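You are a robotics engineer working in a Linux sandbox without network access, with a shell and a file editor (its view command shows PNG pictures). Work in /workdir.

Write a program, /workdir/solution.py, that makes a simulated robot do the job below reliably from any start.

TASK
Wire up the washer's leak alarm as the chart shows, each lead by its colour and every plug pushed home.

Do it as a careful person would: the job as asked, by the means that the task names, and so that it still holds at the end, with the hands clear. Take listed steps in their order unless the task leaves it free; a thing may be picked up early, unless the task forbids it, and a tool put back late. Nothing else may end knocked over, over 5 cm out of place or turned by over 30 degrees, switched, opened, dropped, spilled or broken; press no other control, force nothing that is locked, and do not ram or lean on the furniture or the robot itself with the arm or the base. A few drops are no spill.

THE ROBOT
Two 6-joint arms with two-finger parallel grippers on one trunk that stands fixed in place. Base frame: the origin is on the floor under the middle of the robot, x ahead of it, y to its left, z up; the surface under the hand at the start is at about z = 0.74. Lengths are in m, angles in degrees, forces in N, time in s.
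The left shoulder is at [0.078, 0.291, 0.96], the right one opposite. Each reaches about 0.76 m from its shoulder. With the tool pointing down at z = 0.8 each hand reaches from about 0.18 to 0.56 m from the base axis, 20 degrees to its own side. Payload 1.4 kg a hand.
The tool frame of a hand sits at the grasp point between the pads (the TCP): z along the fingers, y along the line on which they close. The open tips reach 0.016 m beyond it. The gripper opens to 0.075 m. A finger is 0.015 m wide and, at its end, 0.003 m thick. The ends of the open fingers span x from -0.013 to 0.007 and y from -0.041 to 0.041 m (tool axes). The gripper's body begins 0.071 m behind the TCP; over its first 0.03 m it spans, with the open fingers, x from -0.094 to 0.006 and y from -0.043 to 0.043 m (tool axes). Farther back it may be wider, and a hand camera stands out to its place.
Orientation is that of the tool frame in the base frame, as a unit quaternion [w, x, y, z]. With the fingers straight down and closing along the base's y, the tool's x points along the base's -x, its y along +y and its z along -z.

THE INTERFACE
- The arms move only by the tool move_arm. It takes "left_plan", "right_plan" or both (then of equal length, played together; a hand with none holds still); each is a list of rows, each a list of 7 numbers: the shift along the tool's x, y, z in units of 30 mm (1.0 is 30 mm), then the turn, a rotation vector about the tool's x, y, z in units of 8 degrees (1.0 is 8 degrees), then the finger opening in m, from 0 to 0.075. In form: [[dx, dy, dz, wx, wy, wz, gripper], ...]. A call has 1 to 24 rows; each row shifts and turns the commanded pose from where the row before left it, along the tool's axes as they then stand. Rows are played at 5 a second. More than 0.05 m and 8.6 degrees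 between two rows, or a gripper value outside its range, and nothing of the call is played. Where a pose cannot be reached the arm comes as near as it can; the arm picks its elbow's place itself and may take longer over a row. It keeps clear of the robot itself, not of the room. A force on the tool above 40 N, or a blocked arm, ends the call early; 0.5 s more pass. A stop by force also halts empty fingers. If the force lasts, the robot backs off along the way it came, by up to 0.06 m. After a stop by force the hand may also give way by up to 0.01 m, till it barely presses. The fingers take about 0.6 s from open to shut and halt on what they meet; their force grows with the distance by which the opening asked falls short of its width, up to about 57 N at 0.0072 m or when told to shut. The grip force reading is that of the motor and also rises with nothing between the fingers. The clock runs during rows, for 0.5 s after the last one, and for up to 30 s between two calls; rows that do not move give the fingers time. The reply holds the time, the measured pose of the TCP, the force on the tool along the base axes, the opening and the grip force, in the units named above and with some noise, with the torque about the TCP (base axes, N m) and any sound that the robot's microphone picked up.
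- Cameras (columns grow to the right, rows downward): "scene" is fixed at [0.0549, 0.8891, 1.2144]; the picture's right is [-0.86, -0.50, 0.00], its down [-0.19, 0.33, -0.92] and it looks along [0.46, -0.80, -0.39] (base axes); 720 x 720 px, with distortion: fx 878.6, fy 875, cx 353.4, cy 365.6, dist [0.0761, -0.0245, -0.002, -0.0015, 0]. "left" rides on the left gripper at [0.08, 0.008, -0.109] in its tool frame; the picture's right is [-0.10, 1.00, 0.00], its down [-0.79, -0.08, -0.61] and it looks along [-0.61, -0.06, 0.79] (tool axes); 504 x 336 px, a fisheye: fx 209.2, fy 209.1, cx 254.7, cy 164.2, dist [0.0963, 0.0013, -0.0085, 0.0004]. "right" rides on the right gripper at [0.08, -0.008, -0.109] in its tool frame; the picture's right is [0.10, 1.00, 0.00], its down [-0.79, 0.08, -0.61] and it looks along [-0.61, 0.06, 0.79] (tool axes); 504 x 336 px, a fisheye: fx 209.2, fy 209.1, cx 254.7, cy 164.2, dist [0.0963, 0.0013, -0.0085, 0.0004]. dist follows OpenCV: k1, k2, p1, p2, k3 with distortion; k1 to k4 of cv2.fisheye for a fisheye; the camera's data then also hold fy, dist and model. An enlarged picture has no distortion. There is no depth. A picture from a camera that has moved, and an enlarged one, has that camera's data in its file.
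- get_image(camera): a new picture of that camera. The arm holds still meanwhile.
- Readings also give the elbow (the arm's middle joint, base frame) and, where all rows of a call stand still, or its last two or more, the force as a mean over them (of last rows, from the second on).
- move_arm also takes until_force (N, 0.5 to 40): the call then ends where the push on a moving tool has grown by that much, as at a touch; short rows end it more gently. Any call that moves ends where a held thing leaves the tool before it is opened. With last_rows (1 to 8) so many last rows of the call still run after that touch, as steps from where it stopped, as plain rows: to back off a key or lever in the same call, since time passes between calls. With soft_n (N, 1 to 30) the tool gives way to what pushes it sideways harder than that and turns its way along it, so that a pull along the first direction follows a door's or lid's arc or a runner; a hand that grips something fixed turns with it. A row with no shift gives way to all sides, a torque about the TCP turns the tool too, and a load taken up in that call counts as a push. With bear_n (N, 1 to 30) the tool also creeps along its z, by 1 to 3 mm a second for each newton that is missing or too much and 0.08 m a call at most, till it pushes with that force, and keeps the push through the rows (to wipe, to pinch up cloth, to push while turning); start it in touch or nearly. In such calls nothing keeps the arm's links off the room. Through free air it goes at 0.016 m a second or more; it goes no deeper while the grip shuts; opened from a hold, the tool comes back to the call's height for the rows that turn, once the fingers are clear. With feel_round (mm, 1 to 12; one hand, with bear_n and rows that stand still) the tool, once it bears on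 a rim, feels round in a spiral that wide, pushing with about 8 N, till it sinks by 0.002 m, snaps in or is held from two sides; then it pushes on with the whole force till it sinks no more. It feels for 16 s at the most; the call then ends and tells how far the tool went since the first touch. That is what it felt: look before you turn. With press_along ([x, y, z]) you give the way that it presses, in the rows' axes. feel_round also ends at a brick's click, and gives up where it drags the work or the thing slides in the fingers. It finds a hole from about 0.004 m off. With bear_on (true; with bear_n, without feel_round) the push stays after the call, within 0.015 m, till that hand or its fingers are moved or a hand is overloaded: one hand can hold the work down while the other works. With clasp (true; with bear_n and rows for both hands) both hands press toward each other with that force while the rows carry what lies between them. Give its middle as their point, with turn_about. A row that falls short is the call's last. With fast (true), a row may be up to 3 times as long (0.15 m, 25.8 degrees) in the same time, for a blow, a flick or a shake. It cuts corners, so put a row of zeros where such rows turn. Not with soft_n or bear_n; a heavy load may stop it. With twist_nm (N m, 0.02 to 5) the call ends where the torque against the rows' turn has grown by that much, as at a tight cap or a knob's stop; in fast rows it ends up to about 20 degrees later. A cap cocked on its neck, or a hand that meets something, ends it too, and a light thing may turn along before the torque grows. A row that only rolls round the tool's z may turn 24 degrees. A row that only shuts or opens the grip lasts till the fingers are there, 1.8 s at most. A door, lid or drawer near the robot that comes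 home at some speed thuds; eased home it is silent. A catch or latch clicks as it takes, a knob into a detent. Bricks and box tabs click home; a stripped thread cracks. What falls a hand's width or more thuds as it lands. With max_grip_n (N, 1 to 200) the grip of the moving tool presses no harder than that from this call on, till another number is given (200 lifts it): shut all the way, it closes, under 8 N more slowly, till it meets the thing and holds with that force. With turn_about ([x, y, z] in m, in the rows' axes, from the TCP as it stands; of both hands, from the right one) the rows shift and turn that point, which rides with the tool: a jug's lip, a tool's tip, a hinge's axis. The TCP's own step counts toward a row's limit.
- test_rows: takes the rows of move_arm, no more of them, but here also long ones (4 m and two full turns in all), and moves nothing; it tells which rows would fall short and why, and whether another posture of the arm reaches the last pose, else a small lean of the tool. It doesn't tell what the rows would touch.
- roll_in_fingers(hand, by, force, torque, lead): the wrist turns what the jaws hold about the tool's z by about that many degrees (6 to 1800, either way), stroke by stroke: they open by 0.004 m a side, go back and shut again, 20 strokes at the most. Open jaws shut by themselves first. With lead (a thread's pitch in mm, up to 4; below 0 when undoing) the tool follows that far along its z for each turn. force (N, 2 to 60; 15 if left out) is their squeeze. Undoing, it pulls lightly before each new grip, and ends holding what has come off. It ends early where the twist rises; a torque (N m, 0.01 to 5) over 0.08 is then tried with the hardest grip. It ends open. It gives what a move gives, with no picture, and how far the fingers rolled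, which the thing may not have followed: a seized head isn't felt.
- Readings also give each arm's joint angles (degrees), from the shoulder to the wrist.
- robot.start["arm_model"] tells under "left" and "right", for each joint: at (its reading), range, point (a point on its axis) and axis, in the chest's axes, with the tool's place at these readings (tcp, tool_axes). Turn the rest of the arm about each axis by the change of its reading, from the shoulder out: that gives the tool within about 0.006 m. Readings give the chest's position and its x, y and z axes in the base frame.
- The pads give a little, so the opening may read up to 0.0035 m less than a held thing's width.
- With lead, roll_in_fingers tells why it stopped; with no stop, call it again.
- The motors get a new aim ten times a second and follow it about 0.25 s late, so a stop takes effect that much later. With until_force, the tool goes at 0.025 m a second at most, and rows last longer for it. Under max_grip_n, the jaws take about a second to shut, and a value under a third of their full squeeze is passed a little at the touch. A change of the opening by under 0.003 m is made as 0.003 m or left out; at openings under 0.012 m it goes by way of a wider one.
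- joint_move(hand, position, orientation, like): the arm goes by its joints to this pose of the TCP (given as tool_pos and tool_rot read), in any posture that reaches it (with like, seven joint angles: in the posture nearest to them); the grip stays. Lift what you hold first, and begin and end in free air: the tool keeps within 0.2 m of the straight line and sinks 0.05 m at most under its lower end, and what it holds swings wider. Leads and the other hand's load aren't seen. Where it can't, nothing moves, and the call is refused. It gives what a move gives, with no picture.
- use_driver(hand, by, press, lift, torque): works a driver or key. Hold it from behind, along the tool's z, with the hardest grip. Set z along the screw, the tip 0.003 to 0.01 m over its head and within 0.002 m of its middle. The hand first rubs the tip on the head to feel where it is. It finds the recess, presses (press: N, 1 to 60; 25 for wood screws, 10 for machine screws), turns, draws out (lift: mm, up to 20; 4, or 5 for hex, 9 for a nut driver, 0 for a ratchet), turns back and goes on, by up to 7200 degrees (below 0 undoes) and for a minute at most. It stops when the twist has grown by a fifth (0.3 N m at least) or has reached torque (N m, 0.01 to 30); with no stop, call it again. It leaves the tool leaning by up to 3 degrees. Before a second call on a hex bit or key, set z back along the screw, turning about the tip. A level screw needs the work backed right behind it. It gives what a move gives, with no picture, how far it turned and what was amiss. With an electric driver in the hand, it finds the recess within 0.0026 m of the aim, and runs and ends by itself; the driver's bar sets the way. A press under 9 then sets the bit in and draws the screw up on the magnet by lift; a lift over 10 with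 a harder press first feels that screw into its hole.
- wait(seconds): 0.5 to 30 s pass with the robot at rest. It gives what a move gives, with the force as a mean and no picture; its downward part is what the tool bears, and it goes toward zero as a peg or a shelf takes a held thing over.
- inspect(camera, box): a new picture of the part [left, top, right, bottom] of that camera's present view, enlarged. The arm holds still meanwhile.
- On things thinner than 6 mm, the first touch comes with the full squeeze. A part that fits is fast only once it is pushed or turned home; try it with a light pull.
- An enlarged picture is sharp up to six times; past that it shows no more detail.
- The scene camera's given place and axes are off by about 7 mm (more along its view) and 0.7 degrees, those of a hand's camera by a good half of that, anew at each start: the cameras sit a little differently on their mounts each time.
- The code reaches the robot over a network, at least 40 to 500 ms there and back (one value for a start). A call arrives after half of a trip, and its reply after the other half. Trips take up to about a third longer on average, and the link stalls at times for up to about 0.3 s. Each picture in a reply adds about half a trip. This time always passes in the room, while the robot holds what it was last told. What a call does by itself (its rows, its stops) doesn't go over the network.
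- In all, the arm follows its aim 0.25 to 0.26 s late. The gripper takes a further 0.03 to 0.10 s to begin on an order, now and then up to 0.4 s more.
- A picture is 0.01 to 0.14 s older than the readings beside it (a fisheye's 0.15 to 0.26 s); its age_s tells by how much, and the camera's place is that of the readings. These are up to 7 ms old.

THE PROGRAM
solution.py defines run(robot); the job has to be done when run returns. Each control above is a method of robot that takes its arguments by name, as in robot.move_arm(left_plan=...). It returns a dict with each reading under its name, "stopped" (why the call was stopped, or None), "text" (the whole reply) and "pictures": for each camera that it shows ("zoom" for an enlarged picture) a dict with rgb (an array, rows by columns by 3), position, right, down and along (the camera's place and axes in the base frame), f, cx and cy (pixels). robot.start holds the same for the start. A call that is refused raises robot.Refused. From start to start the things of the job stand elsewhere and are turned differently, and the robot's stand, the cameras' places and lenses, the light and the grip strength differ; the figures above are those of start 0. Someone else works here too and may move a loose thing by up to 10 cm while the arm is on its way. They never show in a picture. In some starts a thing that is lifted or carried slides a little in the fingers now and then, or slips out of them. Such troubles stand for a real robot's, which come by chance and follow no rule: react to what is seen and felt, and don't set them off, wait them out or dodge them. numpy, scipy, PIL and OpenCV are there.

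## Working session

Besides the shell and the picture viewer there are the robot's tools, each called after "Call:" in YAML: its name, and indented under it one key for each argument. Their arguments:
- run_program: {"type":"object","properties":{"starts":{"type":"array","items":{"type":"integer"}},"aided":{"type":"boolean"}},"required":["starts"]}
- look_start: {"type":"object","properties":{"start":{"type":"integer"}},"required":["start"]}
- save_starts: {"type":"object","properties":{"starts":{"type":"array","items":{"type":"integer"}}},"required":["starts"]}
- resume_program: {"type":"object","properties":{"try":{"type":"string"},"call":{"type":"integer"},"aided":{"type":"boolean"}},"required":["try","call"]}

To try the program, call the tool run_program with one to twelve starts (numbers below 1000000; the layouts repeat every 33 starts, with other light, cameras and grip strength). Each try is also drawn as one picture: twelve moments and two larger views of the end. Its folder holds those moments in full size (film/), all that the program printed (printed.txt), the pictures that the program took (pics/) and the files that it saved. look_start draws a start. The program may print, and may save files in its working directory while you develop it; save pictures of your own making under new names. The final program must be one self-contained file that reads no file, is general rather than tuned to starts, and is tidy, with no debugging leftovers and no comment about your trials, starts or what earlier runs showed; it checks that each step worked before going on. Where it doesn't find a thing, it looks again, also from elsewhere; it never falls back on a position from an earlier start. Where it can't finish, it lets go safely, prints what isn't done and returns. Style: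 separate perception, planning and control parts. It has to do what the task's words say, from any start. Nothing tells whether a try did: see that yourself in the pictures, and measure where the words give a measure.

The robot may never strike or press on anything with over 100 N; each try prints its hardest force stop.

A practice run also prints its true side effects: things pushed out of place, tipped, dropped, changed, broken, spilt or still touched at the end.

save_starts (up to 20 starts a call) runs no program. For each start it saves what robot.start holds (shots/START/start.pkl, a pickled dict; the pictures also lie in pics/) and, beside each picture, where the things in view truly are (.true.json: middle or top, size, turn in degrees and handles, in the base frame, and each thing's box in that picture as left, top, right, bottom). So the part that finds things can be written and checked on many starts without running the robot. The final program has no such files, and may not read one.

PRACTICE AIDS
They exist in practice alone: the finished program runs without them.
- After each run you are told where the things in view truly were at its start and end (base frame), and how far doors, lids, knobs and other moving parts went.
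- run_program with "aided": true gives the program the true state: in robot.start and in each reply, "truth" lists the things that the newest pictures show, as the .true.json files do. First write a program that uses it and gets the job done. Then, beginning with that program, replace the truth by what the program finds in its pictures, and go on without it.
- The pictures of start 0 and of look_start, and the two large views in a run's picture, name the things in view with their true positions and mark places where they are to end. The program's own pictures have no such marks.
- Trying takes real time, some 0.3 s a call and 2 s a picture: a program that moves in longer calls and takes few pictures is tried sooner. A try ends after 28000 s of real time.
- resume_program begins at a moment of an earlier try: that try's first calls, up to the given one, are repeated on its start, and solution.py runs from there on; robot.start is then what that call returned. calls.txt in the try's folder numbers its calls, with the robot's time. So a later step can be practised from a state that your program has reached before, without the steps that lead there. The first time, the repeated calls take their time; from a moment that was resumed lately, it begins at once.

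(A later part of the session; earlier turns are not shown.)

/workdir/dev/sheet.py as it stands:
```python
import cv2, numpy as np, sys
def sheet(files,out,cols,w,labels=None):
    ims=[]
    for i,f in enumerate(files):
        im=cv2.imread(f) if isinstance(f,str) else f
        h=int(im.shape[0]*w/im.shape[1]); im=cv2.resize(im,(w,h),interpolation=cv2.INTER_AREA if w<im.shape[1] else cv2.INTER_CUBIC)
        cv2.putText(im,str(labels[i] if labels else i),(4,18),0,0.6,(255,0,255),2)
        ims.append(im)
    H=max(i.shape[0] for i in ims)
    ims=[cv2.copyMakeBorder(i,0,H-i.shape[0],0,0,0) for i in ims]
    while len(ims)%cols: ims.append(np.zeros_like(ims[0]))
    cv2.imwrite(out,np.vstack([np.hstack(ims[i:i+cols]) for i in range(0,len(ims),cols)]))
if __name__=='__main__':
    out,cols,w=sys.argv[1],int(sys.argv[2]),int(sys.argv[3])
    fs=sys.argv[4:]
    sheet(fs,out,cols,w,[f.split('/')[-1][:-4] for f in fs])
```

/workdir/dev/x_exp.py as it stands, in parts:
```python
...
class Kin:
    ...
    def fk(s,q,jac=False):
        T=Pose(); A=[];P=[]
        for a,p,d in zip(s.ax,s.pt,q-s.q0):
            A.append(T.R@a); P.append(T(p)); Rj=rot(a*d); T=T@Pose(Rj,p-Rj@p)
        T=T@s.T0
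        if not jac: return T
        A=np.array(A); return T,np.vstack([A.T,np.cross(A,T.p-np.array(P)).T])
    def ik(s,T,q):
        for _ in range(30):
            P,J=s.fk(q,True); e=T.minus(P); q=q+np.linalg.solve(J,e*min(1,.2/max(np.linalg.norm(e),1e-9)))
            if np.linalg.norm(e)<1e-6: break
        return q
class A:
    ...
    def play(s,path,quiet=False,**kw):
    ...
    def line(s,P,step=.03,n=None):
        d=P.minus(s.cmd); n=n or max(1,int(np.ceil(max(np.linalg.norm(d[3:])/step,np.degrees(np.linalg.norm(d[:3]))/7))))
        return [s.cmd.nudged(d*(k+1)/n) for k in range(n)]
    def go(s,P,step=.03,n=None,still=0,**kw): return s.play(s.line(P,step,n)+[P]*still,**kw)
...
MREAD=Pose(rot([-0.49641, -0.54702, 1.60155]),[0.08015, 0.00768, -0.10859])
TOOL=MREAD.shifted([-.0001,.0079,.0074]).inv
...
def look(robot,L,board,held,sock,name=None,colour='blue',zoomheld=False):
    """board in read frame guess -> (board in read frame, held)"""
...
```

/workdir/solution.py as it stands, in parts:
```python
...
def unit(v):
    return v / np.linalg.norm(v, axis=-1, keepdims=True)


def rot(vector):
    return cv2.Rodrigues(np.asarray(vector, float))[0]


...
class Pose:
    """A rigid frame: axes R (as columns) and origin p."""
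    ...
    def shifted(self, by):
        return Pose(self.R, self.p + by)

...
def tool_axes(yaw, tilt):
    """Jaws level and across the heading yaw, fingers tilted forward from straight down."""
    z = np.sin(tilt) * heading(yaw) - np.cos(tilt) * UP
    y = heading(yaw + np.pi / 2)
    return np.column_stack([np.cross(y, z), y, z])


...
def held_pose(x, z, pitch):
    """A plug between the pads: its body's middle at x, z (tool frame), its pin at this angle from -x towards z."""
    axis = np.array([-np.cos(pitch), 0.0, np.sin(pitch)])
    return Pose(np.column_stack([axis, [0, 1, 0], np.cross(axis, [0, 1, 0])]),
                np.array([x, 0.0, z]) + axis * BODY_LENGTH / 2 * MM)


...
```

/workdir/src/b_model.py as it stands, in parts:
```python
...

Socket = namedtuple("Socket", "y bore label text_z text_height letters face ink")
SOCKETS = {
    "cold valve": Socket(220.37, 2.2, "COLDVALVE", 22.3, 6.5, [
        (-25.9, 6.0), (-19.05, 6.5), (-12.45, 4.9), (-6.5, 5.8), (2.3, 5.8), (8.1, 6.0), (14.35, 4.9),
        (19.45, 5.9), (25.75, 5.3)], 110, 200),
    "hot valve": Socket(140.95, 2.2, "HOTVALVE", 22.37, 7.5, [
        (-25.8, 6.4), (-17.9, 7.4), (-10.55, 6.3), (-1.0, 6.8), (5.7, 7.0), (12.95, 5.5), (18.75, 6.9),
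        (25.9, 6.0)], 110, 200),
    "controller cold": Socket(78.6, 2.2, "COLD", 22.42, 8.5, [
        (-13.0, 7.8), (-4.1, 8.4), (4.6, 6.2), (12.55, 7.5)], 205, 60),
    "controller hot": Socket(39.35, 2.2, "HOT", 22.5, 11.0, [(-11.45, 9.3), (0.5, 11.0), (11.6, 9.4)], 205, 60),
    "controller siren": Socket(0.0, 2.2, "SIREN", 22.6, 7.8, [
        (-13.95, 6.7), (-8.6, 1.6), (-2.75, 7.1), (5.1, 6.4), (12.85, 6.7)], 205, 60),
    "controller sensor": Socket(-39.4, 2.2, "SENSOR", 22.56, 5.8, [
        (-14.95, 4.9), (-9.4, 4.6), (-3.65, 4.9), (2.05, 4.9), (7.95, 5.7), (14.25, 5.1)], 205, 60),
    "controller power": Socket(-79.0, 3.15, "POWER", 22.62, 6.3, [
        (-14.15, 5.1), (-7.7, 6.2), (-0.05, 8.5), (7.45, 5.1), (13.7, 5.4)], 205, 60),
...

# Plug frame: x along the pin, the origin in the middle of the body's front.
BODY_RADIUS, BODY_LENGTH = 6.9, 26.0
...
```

Call:
resume_program:
  try: "013_start0"
  call: 17

```text
start 0: the program ran to its end; ended at 37 s after 6 calls; force stops 0; side effects: leak blue lead a is still touched; picture: runs/016_start0/film.png
truly, at the start (base frame, m): blue lead middle [0.24, 0.174, 0.743]; blue plug middle [0.358, 0.201, 0.747], turned -99.0 degrees; blue plug middle [0.343, 0.111, 0.747], turned -99.0 degrees; red lead middle [0.402, 0.45, 0.743]; red plug middle [0.523, 0.459, 0.747], turned -108.0 degrees; red plug middle [0.494, 0.372, 0.747], turned -108.0 degrees; yellow lead middle [0.26, -0.032, 0.744]; yellow plug middle [0.369, 0.02, 0.747], turned -83.0 degrees; yellow plug middle [0.374, -0.065, 0.747], turned -85.0 degrees; green lead middle [0.307, 0.041, 0.743]; green plug middle [0.433, 0.065, 0.747], turned -103.0 degrees; green plug middle [0.398, -0.027, 0.747], turned -96.0 degrees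; black lead middle [0.562, -0.363, 0.743]; black plug middle [0.661, -0.297, 0.747], turned -79.0 degrees; black plug middle [0.678, -0.388, 0.747], turned -79.0 degrees
truly, at the end (base frame, m): blue lead middle [0.323, 0.244, 0.753]; blue plug middle [0.471, 0.282, 0.779], turned -90.0 degrees; blue plug middle [0.348, 0.105, 0.747], turned -139.0 degrees; red lead middle [0.402, 0.45, 0.743]; red plug middle [0.523, 0.459, 0.747], turned -108.0 degrees; red plug middle [0.494, 0.372, 0.747], turned -108.0 degrees; yellow lead middle [0.26, -0.032, 0.744]; yellow plug middle [0.369, 0.02, 0.747], turned -83.0 degrees; yellow plug middle [0.374, -0.065, 0.747], turned -85.0 degrees; green lead middle [0.307, 0.041, 0.743]; green plug middle [0.433, 0.065, 0.747], turned -103.0 degrees; green plug middle [0.398, -0.027, 0.747], turned -96.0 degrees; black lead middle [0.562, -0.363, 0.743]; black plug middle [0.661, -0.297, 0.747], turned -79.0 degrees; black plug middle [0.678, -0.388, 0.747], turned -79.0 degrees; wiring chart middle [0.721, 0.144, 0.873], turned -84.0 degrees
t=26.5 [0.4558 0.2824 0.7801] [  2.8 -29.5  -0. ] err 13 2 dq [-0.  -0.3  1.2  1.1 -0.3  0.1] F [-2.6 -1.2  1. ] tau [ 0.52 -0.01  0.7   0.41 -0.25  0.07] w 0.0124  
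  tip [12.13 -0.27 -0.87] ypr [ 0.09  1.19 -1.08] held [-14.8   0.1  23.4] -34.64
t=32.6 [0.4573 0.2833 0.7807] [  3.1 -29.9  -0.5] err 11 2 dq [-0.2 -0.2  1.1  0.9 -0.7  0. ] F [-3.  -0.8 -0.3] tau [ 0.36  0.56  1.22  0.62 -0.17  0.05] w 0.0124  
  tip [13.4  -0.27 -0.87] ypr [ 0.02  2.03 -1.31] held [-14.6   0.1  23.7] -35.71
t=36.6 [0.4569 0.282  0.7813] [  3.4 -29.3  -0.6] err 11 2 dq [-0.1 -0.2  0.5  1.9 -0.7  0.4] F [ 1.  -1.2 -5.7] tau [ 0.43  2.12  1.18  0.37 -0.18  0.07] w 0.0124 stopped in row 14 (left hand): the arm was blocked; the commanded pose is now the measured one ['stops so far: 1']
  tip [13.65 -0.23 -0.91] ypr [ 0.29  2.52 -1.41] held [-14.5   0.1  23.8] -35.76
```

```bash
cd /workdir; cat src/*.py dev/x_exp.py > solution.py; cat >> solution.py <<'E'
def run(robot):
    L=A(robot,'left',Pose(rot([-0.05258278778120302, 2.6364674017838046, 0.013783112217565221]),[0.457974048162783, 0.2811244145872785, 0.7764906267135526]),0.0)
    board=Pose(Rotation.from_euler('ZYX',[2.7,3.8,1.0],degrees=True).as_matrix(),[.487,.056,.771])
    held=held_pose(-.0147+.013*np.cos(.593),.0234-.013*np.sin(.593),.593)
    S='cold valve'
    K=np.array([80,80,80,10,10,10.])
    q=L.q; J=L.k.fk(q,True)[1]; ax=board.R[:,0]
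    lever=(L.T@MREAD@TOOL@held).p-L.T.p
    w=np.r_[np.cross(lever,ax),ax]
    at=lambda F:L.k.fk(q+J.T@w*F/K+np.radians([0,1,-.7,0,0,0]))
    o=L.go(at(10),n=4)
    last=10
    for F in (14,18,22,26,30):
        d=unit(at(F).p-at(last).p)
        o=L.play([Pose(at(f).R,L.cmd.p) for f in np.linspace(last,F,6)[1:]]+[Pose(at(F).R,L.cmd.p)]*3,bear_n=(F-4)*float(d@ax),press_along=[float(v) for v in L.cmd.R.T@d]); last=F
        look(robot,L,board,held,S,f'c{F}')
        if o['stopped']: break
E
```

```text
(no output)
```

Call:
resume_program:
  try: "013_start0"
  call: 17

```text
start 0: the program ran to its end; ended at 38 s after 11 calls; force stops 0; side effects: leak blue lead a is still touched; picture: runs/017_start0/film.png
truly, at the start (base frame, m): blue lead middle [0.24, 0.174, 0.743]; blue plug middle [0.358, 0.201, 0.747], turned -99.0 degrees; blue plug middle [0.343, 0.111, 0.747], turned -99.0 degrees; red lead middle [0.402, 0.45, 0.743]; red plug middle [0.523, 0.459, 0.747], turned -108.0 degrees; red plug middle [0.494, 0.372, 0.747], turned -108.0 degrees; yellow lead middle [0.26, -0.032, 0.744]; yellow plug middle [0.369, 0.02, 0.747], turned -83.0 degrees; yellow plug middle [0.374, -0.065, 0.747], turned -85.0 degrees; green lead middle [0.307, 0.041, 0.743]; green plug middle [0.433, 0.065, 0.747], turned -103.0 degrees; green plug middle [0.398, -0.027, 0.747], turned -96.0 degrees; black lead middle [0.562, -0.363, 0.743]; black plug middle [0.661, -0.297, 0.747], turned -79.0 degrees; black plug middle [0.678, -0.388, 0.747], turned -79.0 degrees
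truly, at the end (base frame, m): blue lead middle [0.322, 0.244, 0.751]; blue plug middle [0.471, 0.282, 0.777], turned -89.0 degrees; blue plug middle [0.348, 0.106, 0.747], turned -138.0 degrees; red lead middle [0.402, 0.45, 0.743]; red plug middle [0.523, 0.459, 0.747], turned -108.0 degrees; red plug middle [0.494, 0.372, 0.747], turned -108.0 degrees; yellow lead middle [0.26, -0.032, 0.744]; yellow plug middle [0.369, 0.02, 0.747], turned -83.0 degrees; yellow plug middle [0.374, -0.065, 0.747], turned -85.0 degrees; green lead middle [0.307, 0.041, 0.743]; green plug middle [0.433, 0.065, 0.747], turned -103.0 degrees; green plug middle [0.398, -0.027, 0.747], turned -96.0 degrees; black lead middle [0.562, -0.363, 0.743]; black plug middle [0.661, -0.297, 0.747], turned -79.0 degrees; black plug middle [0.678, -0.388, 0.747], turned -79.0 degrees; wiring chart middle [0.721, 0.144, 0.873], turned -84.0 degrees
t=22.5 [0.4572 0.2836 0.7808] [  3.  -29.8  -0.1] err 81 16 dq [ 0.1  0.7  3.3 11.7 -1.2 -0.3] F [-8.4 -1.8 -3.2] tau [ 0.86  2.89  4.43  2.36 -0.37  0.04] w 0.0124  
t=24.8 [0.4598 0.2838 0.7776] [  3.5 -34.   -0.6] err 81 18 dq [-0.1  0.8  0.3 17.  -1.7 -0.4] F [-10.4  -0.6   3.2] tau [ 0.46  0.78  3.6   2.12 -0.21 -0.03] w 0.0124  
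  tip [13.27 -0.39 -0.31] ypr [ 0.15 -2.71 -1.26] held [-14.8  -0.   23.3] -34.46
t=27.8 [0.4603 0.2837 0.776 ] [  3.8 -38.   -1. ] err 81 21 dq [-0.3 -0.5 -1.6 23.3 -2.3 -0.7] F [-16.1  -0.9   3.9] tau [ 0.68  1.48  5.73  3.05 -0.29 -0.02] w 0.0124  
  tip [13.65 -0.2  -0.27] ypr [ 0.14 -2.12 -1.39] held [-14.3   0.1  24.2] -38.99
t=30.8 [0.4609 0.284  0.775 ] [  4.4 -41.5  -1.5] err 82 25 dq [-0.4 -3.3 -3.  30.9 -2.9 -0.8] F [-17.7  -0.4   2.9] tau [ 0.52  2.28  6.79  3.44 -0.25 -0.04] w 0.0124  
  tip [13.55 -0.28  0.22] ypr [ 0.28 -3.07 -1.51] held [-13.7  -0.   24.7] -41.42
t=33.7 [0.4617 0.284  0.7734] [  4.6 -45.4  -1.6] err 82 28 dq [-0.5 -7.5 -3.1 38.1 -3.1 -0.9] F [-22.8  -0.8   4.6] tau [ 0.79  2.58  8.47  4.01 -0.27 -0.1 ] w 0.0124  
  tip [ 9.7  -0.44  4.34] ypr [  1.09 -27.42  -1.56] held [-10.   -0.4  24.8] -20.83
t=37.1 [0.4576 0.2822 0.7707] [  4.9 -47.1  -2.2] err 87 33 dq [ -0.7 -13.4  -2.2  48.4  -4.3  -0.8] F [-2.7 -1.3  3.5] tau [ 0.57 -0.78  0.26  0.05 -0.19  0.02] w 0.0124 stopped in row 8 (left hand): the arm was blocked; the commanded pose is now the measured one ['stops so far: 1']
  tip [ 9.31 -0.58  7.46] ypr [  1.24 -33.81  -1.84] held [-10.3  -0.4  24. ] -16.99
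```

```bash
cd /workdir; python - <<'E'
import pickle,sys,cv2
sys.path.insert(0,'dev')
from sheet import sheet
ims=[];names=[]
for r,ks in (('015',['s10','s13','s16']),):
    L=pickle.load(open(f'runs/{r}_start0/log.pkl','rb'))
    for k in ks: ims.append(cv2.cvtColor(L[k]['pictures']['zoom']['rgb'],cv2.COLOR_RGB2BGR)); names.append(r+k)
L=pickle.load(open(f'runs/017_start0/log.pkl','rb'))
for k in ['c14','c18','c22','c26','c30']: ims.append(cv2.cvtColor(L[k]['pictures']['zoom']['rgb'],cv2.COLOR_RGB2BGR)[::-1,::-1][60:300,130:370].copy()); names.append(k)
sheet(ims,'view/a.png',4,504,names)
E
```

```text
(no output)
```

View /workdir/view/a.png

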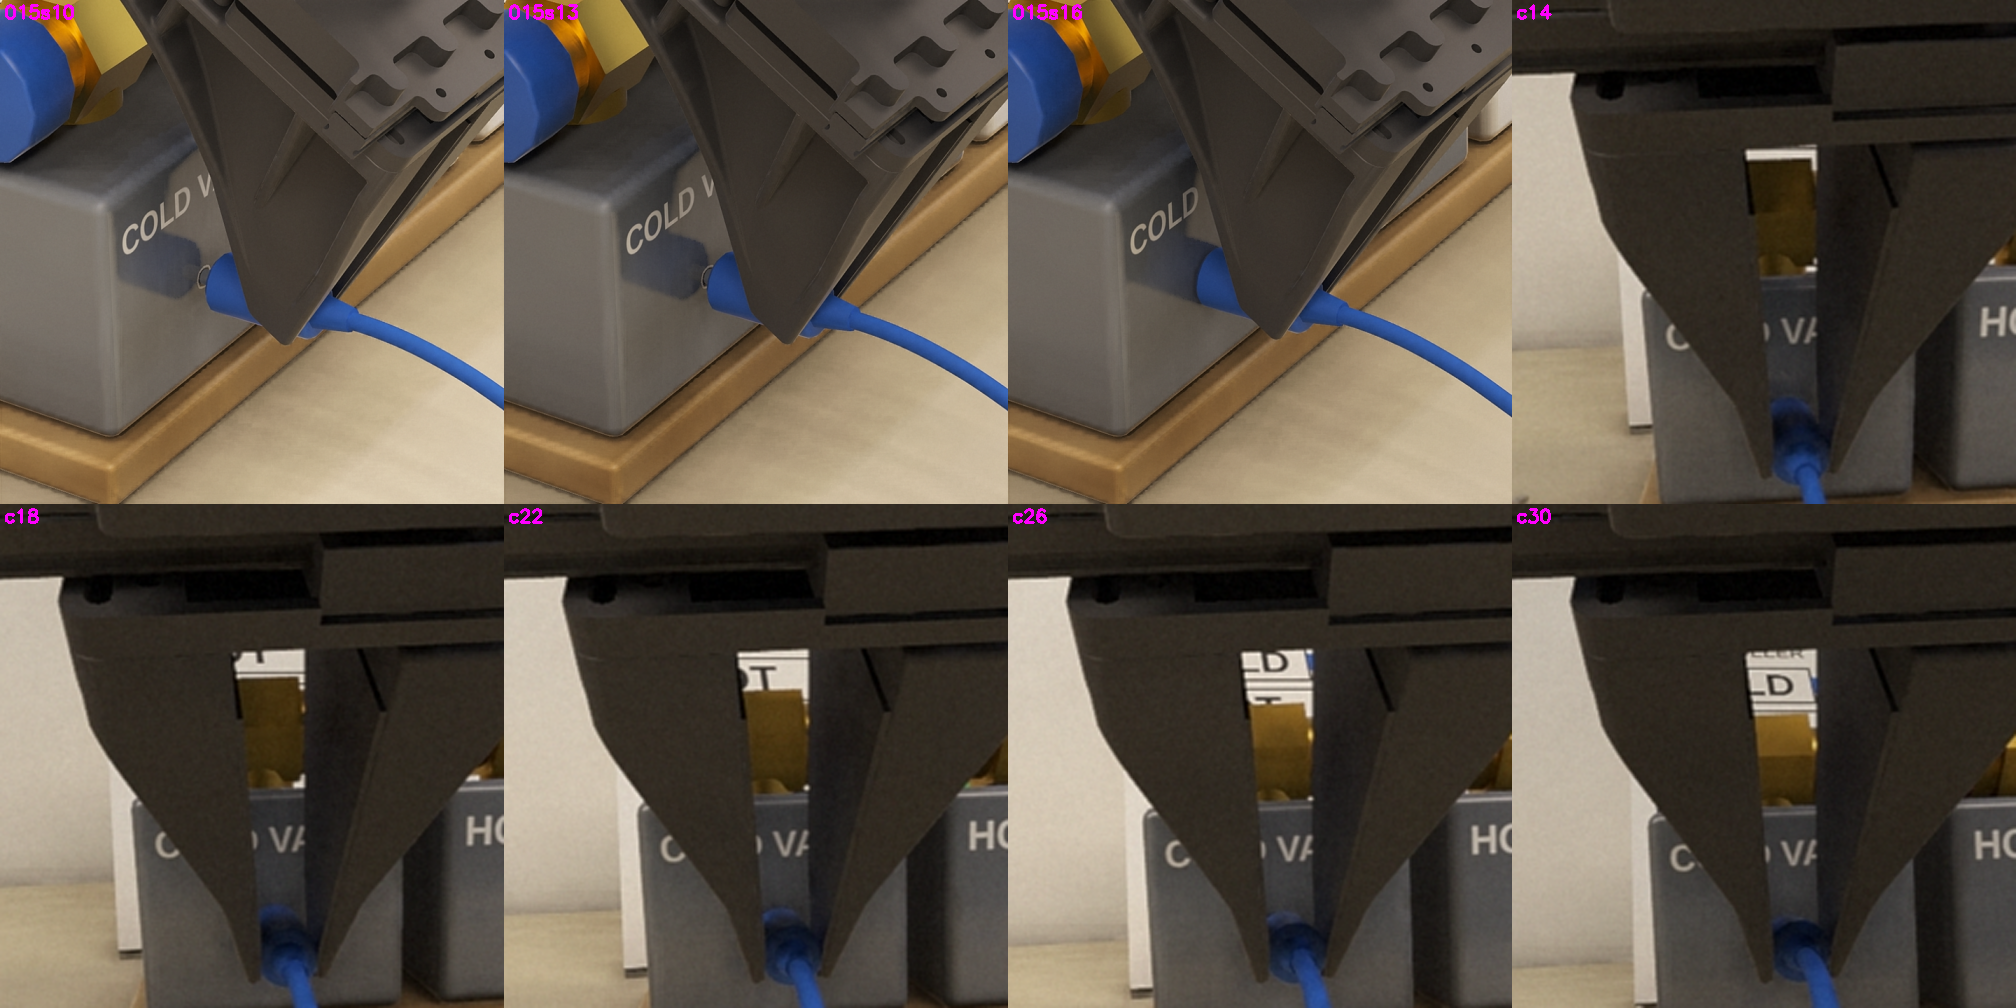

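```bash
cd /workdir; cat > dev/x_push.py <<'E'
def setup(robot):
    L=A(robot,'left',Pose(rot([-0.05258278778120302, 2.6364674017838046, 0.013783112217565221]),[0.457974048162783, 0.2811244145872785, 0.7764906267135526]),0.0)
    board=Pose(Rotation.from_euler('ZYX',[2.7,3.8,1.0],degrees=True).as_matrix(),[.487,.056,.771])
    held=held_pose(-.0147+.013*np.cos(.593),.0234-.013*np.sin(.593),.593)
    K=np.array([80,80,80,10,10,10.])
    ax=board.R[:,0]; T0=L.T.shifted(ax*.005); q0=L.q
    grip=(T0@MREAD@TOOL@held)([-.012,0,0])
    def at(F,pitch=0,S=0,Y=0,yaw=0):
        R=rot(board.R@np.radians([0,pitch,yaw])); T=Pose(R@T0.R,grip+R@(T0.p-grip))
        q=L.k.ik(T,q0); J=L.k.fk(q,True)[1]; f=board.R@[F,Y,S]
        return L.k.fk(q+J.T@np.r_[np.cross(grip-T.p,f),f]/K+np.radians([0,1,-.7,0,0,0]))
    return L,board,held,at
E
cat src/*.py dev/x_exp.py dev/x_push.py > solution.py; cat >> solution.py <<'E'
def run(robot):
    L,board,held,at=setup(robot); S='cold valve'
    for top in (10,13,16,19,22,25):
        path=[at(F) for F in np.linspace(2,top,6)[1:]]+[at(top,2.5*np.sin(k*2*np.pi/7)) for k in range(1,15)]+[at(F) for F in np.linspace(top,2,6)[1:]]
        print(top,end=' '); o=L.play(path); 
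        if o['stopped']: L.cmd=L.T
        look(robot,L,board,held,S,f'c{top}')
        if 'snap' in o['text']: break
E
```

```text
(no output)
```

Call:
resume_program:
  try: "013_start0"
  call: 17

```text
start 0: the program ran to its end; ended at 27 s after 2 calls; force stops 0; side effects: leak blue lead a is still touched; picture: runs/018_start0/film.png
truly, at the start (base frame, m): blue lead middle [0.24, 0.174, 0.743]; blue plug middle [0.358, 0.201, 0.747], turned -99.0 degrees; blue plug middle [0.343, 0.111, 0.747], turned -99.0 degrees; red lead middle [0.402, 0.45, 0.743]; red plug middle [0.523, 0.459, 0.747], turned -108.0 degrees; red plug middle [0.494, 0.372, 0.747], turned -108.0 degrees; yellow lead middle [0.26, -0.032, 0.744]; yellow plug middle [0.369, 0.02, 0.747], turned -83.0 degrees; yellow plug middle [0.374, -0.065, 0.747], turned -85.0 degrees; green lead middle [0.307, 0.041, 0.743]; green plug middle [0.433, 0.065, 0.747], turned -103.0 degrees; green plug middle [0.398, -0.027, 0.747], turned -96.0 degrees; black lead middle [0.562, -0.363, 0.743]; black plug middle [0.661, -0.297, 0.747], turned -79.0 degrees; black plug middle [0.678, -0.388, 0.747], turned -79.0 degrees
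truly, at the end (base frame, m): blue lead middle [0.324, 0.245, 0.752]; blue plug middle [0.474, 0.282, 0.778], turned -90.0 degrees; blue plug middle [0.348, 0.106, 0.747], turned -139.0 degrees; red lead middle [0.402, 0.45, 0.743]; red plug middle [0.523, 0.459, 0.747], turned -108.0 degrees; red plug middle [0.494, 0.372, 0.747], turned -108.0 degrees; yellow lead middle [0.26, -0.032, 0.744]; yellow plug middle [0.369, 0.02, 0.747], turned -83.0 degrees; yellow plug middle [0.374, -0.065, 0.747], turned -85.0 degrees; green lead middle [0.307, 0.041, 0.743]; green plug middle [0.433, 0.065, 0.747], turned -103.0 degrees; green plug middle [0.398, -0.027, 0.747], turned -96.0 degrees; black lead middle [0.562, -0.363, 0.743]; black plug middle [0.661, -0.297, 0.747], turned -79.0 degrees; black plug middle [0.678, -0.388, 0.747], turned -79.0 degrees; wiring chart middle [0.721, 0.144, 0.873], turned -84.0 degrees
10 t=26.5 [0.4598 0.2828 0.7792] [  2.8 -29.8  -0.1] err 13 2 dq [-0.1 -0.5  1.7  0.5 -0.3  0. ] F [-0.8 -1.5 -2.1] tau [ 0.61  1.03  0.93  0.44 -0.25  0.05] w 0.0124  ['heard: snap']
  tip [15.9  -0.29 -0.42] ypr [ 0.04 -0.7  -0.96] held [-15.2   0.   23. ] -32.91
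```

```bash
cd /workdir; cat src/*.py dev/x_exp.py > solution.py; cat >> solution.py <<'E'
def run(robot):
    L=A(robot,'left',Pose(tool_axes(np.radians(2),np.radians(30)),[.44,.27,.79]),0.0)
    rng=np.random.default_rng(1); data=[]
    print(np.degrees(L.k.lim))
    for C in (L.cmd.shifted([-.04,0,.01]),Pose(tool_axes(0,np.radians(30)),[.40,.1,.86])):
        L.go(C); q0=L.k.ik(C,L.q)
        qc=q0
        for k in range(60):
            qc=q0+np.radians(rng.uniform(-1,1,6)*[1,1.8,1.8,2,1.5,1.5])
            n=(2,4,3)[k%3]
            L.go(L.k.fk(qc),n=n,quiet=True,still=2*(k%2)); data.append((qc,L.q,L.T.p,L.T.R,n,k%2))
    pickle.dump(data,open('fr.pkl','wb'))
E
```

```text
(no output)
```

Call:
resume_program:
  try: "007_start0"
  call: 9

```text
start 0: the program ran to its end; ended at 206 s after 122 calls; force stops 0; side effects: leak blue lead a is still touched; picture: runs/019_start0/film.png
truly, at the start (base frame, m): blue lead middle [0.24, 0.174, 0.743]; blue plug middle [0.358, 0.201, 0.747], turned -99.0 degrees; blue plug middle [0.343, 0.111, 0.747], turned -99.0 degrees; red lead middle [0.402, 0.45, 0.743]; red plug middle [0.523, 0.459, 0.747], turned -108.0 degrees; red plug middle [0.494, 0.372, 0.747], turned -108.0 degrees; yellow lead middle [0.26, -0.032, 0.744]; yellow plug middle [0.369, 0.02, 0.747], turned -83.0 degrees; yellow plug middle [0.374, -0.065, 0.747], turned -85.0 degrees; green lead middle [0.307, 0.041, 0.743]; green plug middle [0.433, 0.065, 0.747], turned -103.0 degrees; green plug middle [0.398, -0.027, 0.747], turned -96.0 degrees; black lead middle [0.562, -0.363, 0.743]; black plug middle [0.661, -0.297, 0.747], turned -79.0 degrees; black plug middle [0.678, -0.388, 0.747], turned -79.0 degrees
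truly, at the end (base frame, m): blue lead middle [0.299, 0.08, 0.796]; blue plug middle [0.418, 0.093, 0.861], turned -91.0 degrees; blue plug middle [0.391, 0.091, 0.747], turned -60.0 degrees; red lead middle [0.402, 0.45, 0.743]; red plug middle [0.523, 0.459, 0.747], turned -108.0 degrees; red plug middle [0.494, 0.372, 0.747], turned -108.0 degrees; yellow lead middle [0.26, -0.031, 0.744]; yellow plug middle [0.369, 0.021, 0.747], turned -83.0 degrees; yellow plug middle [0.374, -0.065, 0.747], turned -85.0 degrees; green lead middle [0.307, 0.04, 0.743]; green plug middle [0.433, 0.064, 0.747], turned -100.0 degrees; green plug middle [0.398, -0.027, 0.747], turned -96.0 degrees; black lead middle [0.562, -0.363, 0.743]; black plug middle [0.661, -0.297, 0.747], turned -79.0 degrees; black plug middle [0.678, -0.388, 0.747], turned -79.0 degrees; wiring chart middle [0.721, 0.144, 0.873], turned -84.0 degrees
[[-148.  173.]
 [ -88.  118.]
 [   2.  175.]
 [ -88.   88.]
 [   2.  178.]
 [-118.  118.]]
t=14.5 [0.4012 0.2713 0.7986] [  1.9 -29.8  -0. ] err 2 0 dq [-0.3  0.6 -0.3 -0.1 -0.3 -0.3] F [ 2.2  0.9 -1.3] tau [-0.33  0.1  -0.53 -0.36  0.12 -0.05] w 0.0124  
t=111.4 [0.3974 0.1016 0.8613] [ -0.1 -30.1  -0.2] err 3 0 dq [-0.1 -0.8  0.9 -0.3 -0.2 -0.2] F [-1.6  1.5 -0.2] tau [-0.15  0.24  0.77  0.47  0.06 -0.09] w 0.0124
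```

```bash
cd /workdir; cat > dev/plot.py <<'E'
import numpy as np,cv2
def scatter(series,size=330,title='',xr=None,yr=None,lines=False):
    im=np.full((size,size,3),255,'uint8'); X=np.concatenate([s[0] for s in series]); Y=np.concatenate([s[1] for s in series])
    xr=xr or (X.min(),X.max()); yr=yr or (Y.min(),Y.max())
    f=lambda x,y:(int(20+(x-xr[0])/(xr[1]-xr[0]+1e-9)*(size-40)),int(size-20-(y-yr[0])/(yr[1]-yr[0]+1e-9)*(size-40)))
    cv2.line(im,f(xr[0],0),f(xr[1],0),(200,200,200)); cv2.line(im,f(0,yr[0]),f(0,yr[1]),(200,200,200))
    for s,c in zip(series,[(0,0,255),(255,0,0),(0,150,0),(0,0,0),(200,0,200),(0,160,220)]):
        for x,y in zip(*s): cv2.circle(im,f(x,y),2,c,-1)
        if lines: cv2.polylines(im,[np.array([f(x,y) for x,y in zip(*s)])],False,c)
    cv2.putText(im,f'{title} x[{xr[0]:.1f},{xr[1]:.1f}] y[{yr[0]:.2f},{yr[1]:.2f}]',(2,12),0,.42,(0,0,0)); cv2.rectangle(im,(0,0),(size-1,size-1),(0,0,0))
    return im
E
python - <<'E'
import pickle,glob,sys,numpy as np,cv2
sys.path.insert(0,'dev'); from plot import scatter
D=pickle.load(open(sorted(glob.glob('runs/*/fr.pkl'))[-1],'rb'))
rows=[]
for d in (D[:60],D[60:]):
    qc=np.degrees([x[0] for x in d]); q=np.degrees([x[1] for x in d]); st=np.array([x[5] for x in d])[1:]
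    rows.append(np.hstack([scatter([((qc[1:,j]-q[:-1,j])[st==s],(qc[1:,j]-q[1:,j])[st==s]) for s in (0,1)],title=f'J{j}') for j in range(6)]))
cv2.imwrite('view/a.png',np.vstack(rows))
E
```

```text
(no output)
```

View /workdir/view/a.png

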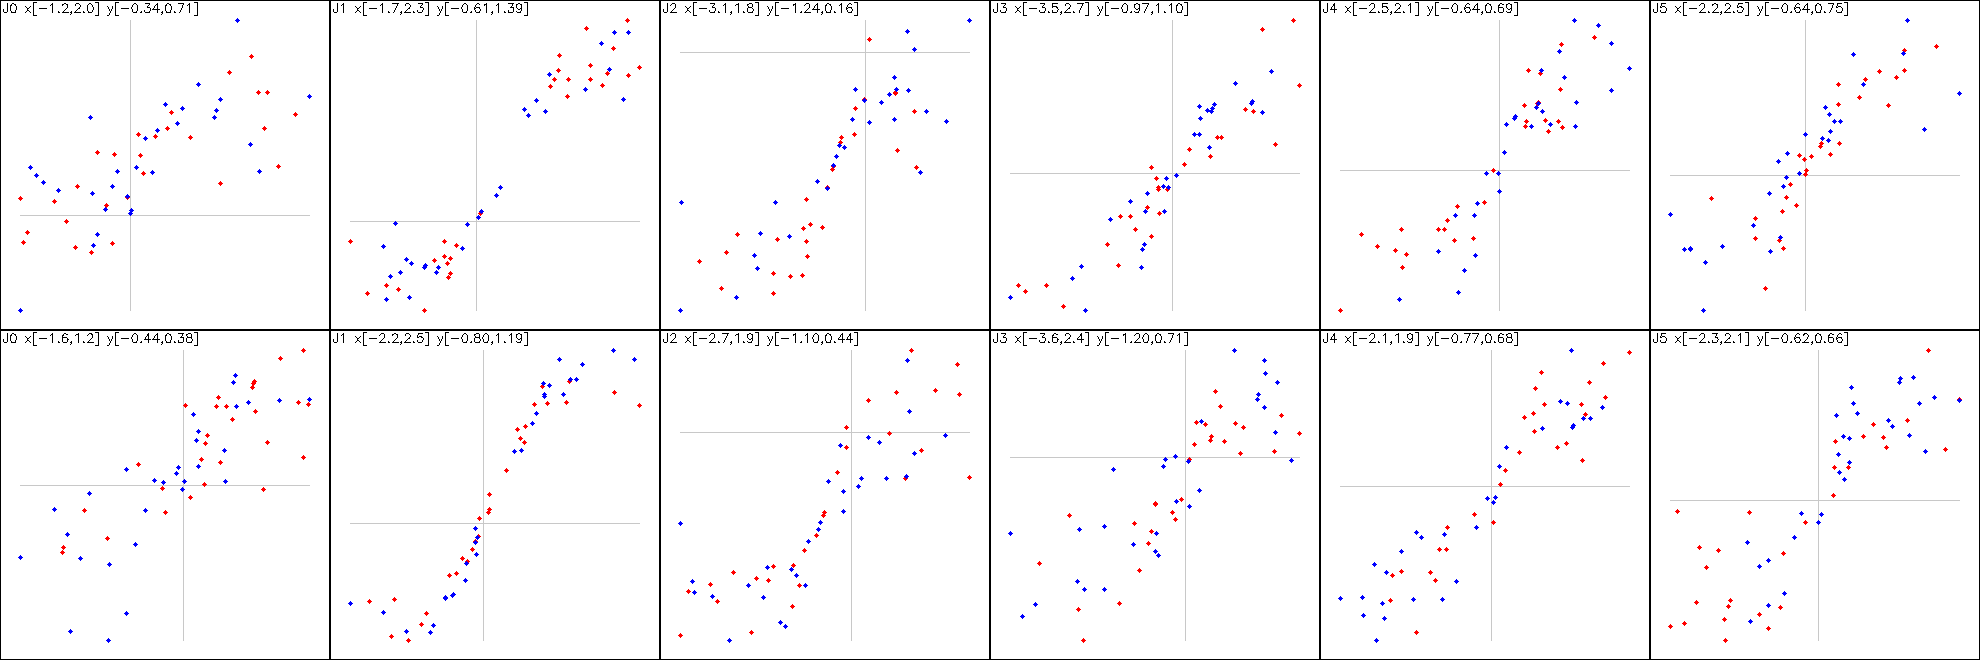

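```bash
cd /workdir; python - <<'E'
import pickle,glob,sys,numpy as np
from scipy.optimize import least_squares
np.set_printoptions(precision=2,suppress=True,linewidth=170)
D=pickle.load(open(sorted(glob.glob('runs/*/fr.pkl'))[-1],'rb'))
for d in (D[:60],D[60:]):
    qc=np.degrees([x[0] for x in d]); q=np.degrees([x[1] for x in d])
    step=qc[1:]-q[:-1]; lag=qc[1:]-q[1:]; dc=qc[1:]-qc[:-1]
    for j in range(6):
        f=lambda v:np.clip(step[:,j],v[0]-v[1],v[0]+v[1])-lag[:,j]
        r=least_squares(f,[0,.4]); e=-f(r.x)
        out=[]
        for X in (dc,qc[1:]-qc.mean(0),np.sign(q[1:]-q[:-1])):
            X=np.c_[X,np.ones(len(X))]; c=np.linalg.lstsq(X,e,rcond=None)[0]; out+=[c[:6],round(np.std(e-X@c),2)]
        print(j,r.x,round(e.std(),2),*out)
E
```

```text
0 [0.21 0.17] 0.13 [-0.   -0.01  0.01  0.01 -0.01 -0.  ] 0.13 [-0.02  0.01  0.01  0.02  0.    0.03] 0.12 [-0.02 -0.    0.03  0.01 -0.   -0.01] 0.13
1 [0.37 0.71] 0.13 [-0.   -0.    0.02 -0.    0.   -0.03] 0.13 [-0.01  0.01  0.03  0.    0.03 -0.01] 0.13 [ 0.   -0.02  0.03 -0.    0.01 -0.02] 0.13
2 [-0.6   0.37] 0.15 [-0.04  0.01  0.02 -0.02  0.    0.02] 0.14 [ 0.01 -0.    0.   -0.02 -0.01  0.  ] 0.15 [-0.03  0.01 -0.01 -0.02  0.    0.  ] 0.14
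3 [-0.08  0.54] 0.23 [-0.03 -0.06  0.03  0.03 -0.06 -0.02] 0.2 [-0.03 -0.04  0.05  0.02 -0.07 -0.03] 0.21 [-0.06 -0.06  0.06 -0.05 -0.04 -0.04] 0.2
4 [0.01 0.36] 0.14 [ 0.04 -0.03 -0.02  0.01  0.01 -0.03] 0.12 [ 0.06 -0.   -0.01  0.01  0.02  0.02] 0.13 [ 0.01 -0.04  0.01  0.02 -0.03 -0.03] 0.13
5 [0.1  0.34] 0.16 [-0.   -0.03  0.03  0.01 -0.02  0.01] 0.15 [ 0.02 -0.04  0.02  0.04 -0.03  0.02] 0.15 [-0.02 -0.03  0.04  0.01 -0.02 -0.04] 0.15
0 [0.03 0.17] 0.12 [ 0.   -0.    0.01 -0.01 -0.01 -0.01] 0.11 [ 0.03 -0.01  0.04 -0.01 -0.01  0.03] 0.1 [-0.02  0.    0.03 -0.01 -0.01 -0.01] 0.11
1 [0.15 0.82] 0.09 [ 0.01 -0.01  0.02 -0.01  0.02  0.01] 0.08 [-0.01 -0.01  0.01 -0.    0.01  0.02] 0.09 [ 0.01 -0.04  0.   -0.    0.01  0.  ] 0.08
2 [-0.41  0.43] 0.17 [-0.02  0.02  0.02 -0.03  0.01  0.01] 0.16 [-0.02  0.02  0.02 -0.04  0.03 -0.  ] 0.16 [ 0.01  0.02 -0.02 -0.02  0.02  0.03] 0.16
3 [-0.22  0.48] 0.24 [ 0.03 -0.04  0.02  0.03 -0.04 -0.01] 0.23 [ 0.03 -0.02  0.02  0.02 -0.08  0.  ] 0.23 [-0.01 -0.02  0.05 -0.06 -0.02 -0.03] 0.22
4 [-0.03  0.43] 0.14 [-0.02 -0.01  0.01 -0.03  0.02 -0.02] 0.13 [-0.01 -0.02  0.03 -0.03  0.04 -0.02] 0.13 [-0.01 -0.01  0.01 -0.03 -0.01 -0.02] 0.14
5 [-0.01  0.37] 0.15 [ 0.02 -0.01  0.01  0.    0.03  0.01] 0.14 [ 0.01 -0.01  0.02  0.    0.04  0.03] 0.14 [ 0.01 -0.01  0.01 -0.02  0.05 -0.02] 0.14
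```

```bash
cd /workdir; python - <<'E'
import json,glob,pickle,numpy as np,cv2
np.set_printoptions(precision=3,suppress=True,linewidth=170)
for i in range(33):
    st=pickle.load(open(f'shots/{i}/start.pkl','rb'))
    T=[]
    for f in glob.glob(f'shots/{i}/**/*.true.json',recursive=True):
        t=json.load(open(f)); T+=t if isinstance(t,list) else t.get('things',[])
    ch=[t for t in T if 'chart' in t['name']]
    zs=[t['centre'][2] for t in T if 'plug' in t['name']]
    print(i,st['left_tool_pos'],st['right_tool_pos'],st['chest position'],min(zs),max(zs),(ch[0]['centre'],ch[0]['yaw']) if ch else None)
print(st['arm_model']['left'])
E
```

```text
0 [0.2859, 0.1637, 0.9934] [0.2709, -0.4481, 0.991] [0.0001, -0.0, 0.9599] 0.747 0.747 None
1 [0.2973, 0.1491, 0.9935] [0.3028, -0.1399, 0.9938] [-0.0001, -0.0, 0.96] 0.747 0.747 None
2 [0.2327, 0.496, 1.0163] [0.2639, -0.0823, 0.9937] [-0.0001, 0.0001, 0.9602] 0.747 0.747 None
3 [0.3039, 0.1258, 0.994] [0.2742, -0.4517, 0.9911] [0.0002, -0.0002, 0.96] 0.747 0.747 None
4 [0.309, 0.2481, 0.9929] [0.2698, -0.0348, 0.9944] [-0.0001, -0.0, 0.9602] 0.747 0.747 None
5 [0.2907, 0.1618, 1.0155] [0.2668, -0.0544, 1.0208] [-0.0001, 0.0, 0.9601] 0.747 0.747 None
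6 [0.3355, 0.211, 0.9936] [0.3113, -0.1174, 0.9941] [0.0, 0.0, 0.9599] 0.747 0.747 None
7 [0.3208, 0.2337, 0.993] [0.3002, -0.4037, 0.9918] [0.0001, 0.0001, 0.9601] 0.747 0.747 None
8 [0.2749, 0.1887, 1.0158] [0.2968, -0.3993, 0.9909] [-0.0001, 0.0001, 0.96] 0.747 0.747 None
9 [0.2914, 0.2662, 1.0125] [0.2972, -0.3995, 0.9908] [-0.0001, 0.0001, 0.9599] 0.747 0.747 None
10 [0.271, 0.4512, 1.0171] [0.3047, -0.1359, 0.9941] [-0.0001, 0.0001, 0.9599] 0.747 0.747 None
11 [0.3314, 0.2212, 0.9929] [0.2981, -0.4024, 1.0127] [0.0001, -0.0001, 0.9601] 0.747 0.747 None
12 [0.3286, 0.2226, 0.9926] [0.2879, -0.4194, 0.9924] [0.0, 0.0001, 0.96] 0.747 0.747 None
13 [0.3023, 0.1352, 1.0167] [0.3093, -0.13, 0.9931] [0.0, -0.0001, 0.96] 0.747 0.747 None
14 [0.2259, 0.4987, 0.9902] [0.2905, -0.4238, 0.9903] [-0.0, 0.0001, 0.9602] 0.747 0.747 None
15 [0.293, 0.1643, 1.0272] [0.2622, -0.0834, 0.9931] [-0.0, -0.0001, 0.9599] 0.747 0.747 None
16 [0.2854, 0.1775, 0.9931] [0.309, -0.1172, 0.9937] [-0.0003, -0.0001, 0.9601] 0.747 0.747 None
17 [0.3022, 0.1437, 0.9934] [0.3074, -0.1334, 0.9933] [0.0001, -0.0001, 0.9602] 0.747 0.747 None
18 [0.2969, 0.1505, 0.9937] [0.3108, -0.1193, 0.9938] [0.0001, -0.0002, 0.9601] 0.747 0.747 ([0.717, -0.039, 0.873], -85.0)
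19 [0.3055, 0.1341, 0.9937] [0.307, -0.1279, 0.9938] [0.0001, 0.0001, 0.9601] 0.747 0.747 None
20 [0.2713, 0.451, 0.9907] [0.3073, -0.1288, 0.9936] [-0.0, 0.0, 0.96] 0.747 0.747 None
21 [0.2325, 0.4958, 0.9907] [0.2865, -0.4268, 0.9895] [0.0001, -0.0002, 0.9599] 0.747 0.747 None
22 [0.3107, 0.1222, 0.9943] [0.3092, -0.1232, 0.9935] [0.0002, 0.0, 0.9602] 0.747 0.747 ([0.702, -0.003, 0.873], -90.0)
23 [0.2884, 0.4229, 1.0138] [0.3258, -0.2233, 0.9935] [0.0001, 0.0001, 0.9601] 0.747 0.747 None
24 [0.2868, 0.4224, 0.9905] [0.3208, -0.2285, 0.9931] [0.0001, 0.0, 0.9601] 0.747 0.747 None
25 [0.2924, 0.2584, 0.9926] [0.2982, -0.4029, 0.991] [-0.0001, -0.0001, 0.96] 0.747 0.747 None
26 [0.2867, 0.1753, 0.993] [0.2705, -0.4483, 0.9895] [-0.0001, 0.0, 0.96] 0.747 0.747 None
27 [0.2512, 0.1047, 1.0248] [0.2726, -0.4505, 1.0112] [0.0001, -0.0001, 0.9599] 0.747 0.747 None
28 [0.3066, 0.1328, 0.994] [0.2544, -0.4758, 0.9917] [0.0001, 0.0001, 0.96] 0.747 0.747 None
29 [0.3113, 0.2431, 0.9927] [0.2699, -0.0541, 0.9934] [-0.0001, -0.0, 0.96] 0.747 0.747 None
30 [0.2974, 0.1561, 0.993] [0.2582, -0.0837, 0.9937] [0.0002, 0.0001, 0.9601] 0.747 0.747 None
31 [0.2953, 0.1559, 0.994] [0.2534, -0.1002, 1.0146] [-0.0003, 0.0, 0.96] 0.747 0.748 None
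32 [0.2976, 0.2631, 0.9923] [0.2973, -0.4018, 0.9887] [0.0001, -0.0001, 0.96] 0.747 0.747 None
{'at': [7.91, 2.26, 0.0, 99.44, 77.92, 90.75, 7.93], 'range': [[-148.0, 173.0], [-88.0, 118.0], [0.0, 0.0], [2.0, 175.0], [-88.0, 88.0], [2.0, 178.0], [-118.0, 118.0]], 'point': [[0.06, 0.3, -0.0409], [0.0798, 0.2972, 0.0], [0.0798, 0.2972, 0.0], [0.0901, 0.2958, 0.2638], [0.3398, 0.2611, 0.2729], [0.3794, 0.2556, 0.1991], [0.3406, 0.2615, 0.1636]], 'axis': [[0.0, 0.0, -1.0], [0.1375, 0.9905, 0.0], [0.0, 0.0, 0.0], [0.1375, 0.9905, 0.0], [0.1375, 0.9905, 0.0], [0.9905, -0.1375, 0.0067], [-0.0084, -0.0121, 0.9999]], 'slides': [False, False, False, False, False, False, False], 'tcp': [0.2977, 0.2631, 0.0322], 'tool_axes': [[-1.0, -0.0005, -0.0084], [-0.0006, 0.9999, 0.0121], [0.0084, 0.0121, -0.9999]]}
```

```bash
cd /workdir; python - <<'E'
import re
exec(open('src/a_base.py').read()+open('src/b_model.py').read())
k=40/39.4
import textwrap
out='SOCKETS = {\n'
ys={'controller cold':80,'controller hot':40,'controller siren':0,'controller sensor':-40,'controller power':-80}
for n,s in SOCKETS.items():
    y=ys.get(n,round(s.y*k,1)); d=y-s.y*k
    let=', '.join(f'({o*k+0*d:.1f}, {w*k:.1f})' for o,w in s.letters)
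    out+=f'    "{n}": Socket({float(y)}, {s.bore*k:.2f}, "{s.label}", {22.52*k:.1f}, {s.text_height*k:.1f}, {s.face}, {s.ink}, [\n'+textwrap.fill(let.replace(', ',',~').replace('),~','), '),116,initial_indent=' '*8,subsequent_indent=' '*8).replace('~',' ')+']),\n'
    print(n,s.y*k,s.text_z*k)
out+='}\n'
src=open('src/b_model.py').read()
a=src.index('SOCKETS = {'); b=src.index('# Plug frame')
src=src[:a]+out+'\n'+src[b:]
src=src.replace('"y bore label text_z text_height letters face ink"','"y bore label text_z text_height face ink letters"')
open('src/b_model.py','w').write(src)
print(src)
E
```

```text
cold valve 223.7258883248731 22.63959390862944
hot valve 143.09644670050758 22.710659898477157
controller cold 79.79695431472081 22.761421319796955
controller hot 39.9492385786802 22.84263959390863
controller siren 0.0 22.944162436548222
controller sensor -39.99999999999999 22.903553299492383
controller power -80.20304568527918 22.96446700507614
siren -143.50253807106597 23.045685279187815
battery -221.92893401015226 22.944162436548222
sensor -300.50761421319794 23.045685279187815
# ======================================================================================
# What the things look like (sizes in mm)
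# ======================================================================================
# Board frame: x into the front faces, y to the left along the row, z up; the origin is
# the controller's middle socket.

Socket = namedtuple("Socket", "y bore label text_z text_height face ink letters")
SOCKETS = {
    "cold valve": Socket(223.7, 2.23, "COLDVALVE", 22.9, 6.6, 110, 200, [
        (-26.3, 6.1), (-19.3, 6.6), (-12.6, 5.0), (-6.6, 5.9), (2.3, 5.9), (8.2, 6.1), (14.6, 5.0), (19.7, 6.0),
        (26.1, 5.4)]),
    "hot valve": Socket(143.1, 2.23, "HOTVALVE", 22.9, 7.6, 110, 200, [
        (-26.2, 6.5), (-18.2, 7.5), (-10.7, 6.4), (-1.0, 6.9), (5.8, 7.1), (13.1, 5.6), (19.0, 7.0), (26.3, 6.1)]),
    "controller cold": Socket(80.0, 2.23, "COLD", 22.9, 8.6, 205, 60, [
        (-13.2, 7.9), (-4.2, 8.5), (4.7, 6.3), (12.7, 7.6)]),
    "controller hot": Socket(40.0, 2.23, "HOT", 22.9, 11.2, 205, 60, [
        (-11.6, 9.4), (0.5, 11.2), (11.8, 9.5)]),
    "controller siren": Socket(0.0, 2.23, "SIREN", 22.9, 7.9, 205, 60, [
        (-14.2, 6.8), (-8.7, 1.6), (-2.8, 7.2), (5.2, 6.5), (13.0, 6.8)]),
    "controller sensor": Socket(-40.0, 2.23, "SENSOR", 22.9, 5.9, 205, 60, [
        (-15.2, 5.0), (-9.5, 4.7), (-3.7, 5.0), (2.1, 5.0), (8.1, 5.8), (14.5, 5.2)]),
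    "controller power": Socket(-80.0, 3.20, "POWER", 22.9, 6.4, 205, 60, [
        (-14.4, 5.2), (-7.8, 6.3), (-0.1, 8.6), (7.6, 5.2), (13.9, 5.5)]),
    "siren": Socket(-143.5, 2.23, "SIREN", 22.9, 11.2, 135, 60, [
        (-19.6, 9.6), (-11.8, 2.3), (-3.5, 10.1), (7.7, 9.1), (18.7, 9.5)]),
    "battery": Socket(-221.9, 3.20, "BATTERY", 22.9, 9.2, 62, 200, [
        (-25.5, 8.1), (-16.2, 8.7), (-8.4, 7.9), (-0.3, 7.9), (8.1, 7.6), (17.2, 8.3), (25.8, 8.1)]),
    "sensor": Socket(-300.5, 2.23, "SENSOR", 22.9, 9.9, 215, 60, [
        (-25.9, 8.4), (-16.1, 8.0), (-6.1, 8.4), (3.8, 8.4), (14.3, 9.9), (25.3, 8.8)]),
}

# Plug frame: x along the pin, the origin in the middle of the body's front.
BODY_RADIUS, BODY_LENGTH = 6.9, 26.0
PLUG_PROFILE = [(0.0, 6.1), (-0.7, 6.9), (-24.6, 6.9), (-25.6, 6.5), (-26.0, 5.6)]
RELIEF_PROFILE = [(-26.0, 4.1), (-36.0, 2.7)]
PIN_LENGTH = {"blue": 14.0, "red": 14.0, "yellow": 14.0, "green": 14.0, "black": 10.0}

# Tool frame: the outer edge of a finger's back, as (thickness, z), and its side view, as (x, z).
FINGER_BACK = 6.0
FINGER_EDGE = [(2.75, 14.0), (7.5, -10.5), (12.5, -21.0)]
FINGER_SIDE = [(6.0, 16.0), (-5.5, 16.0), (-43.0, -29.0), (-94.0, -50.0), (-94.0, -71.0), (6.0, -71.0)]
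```

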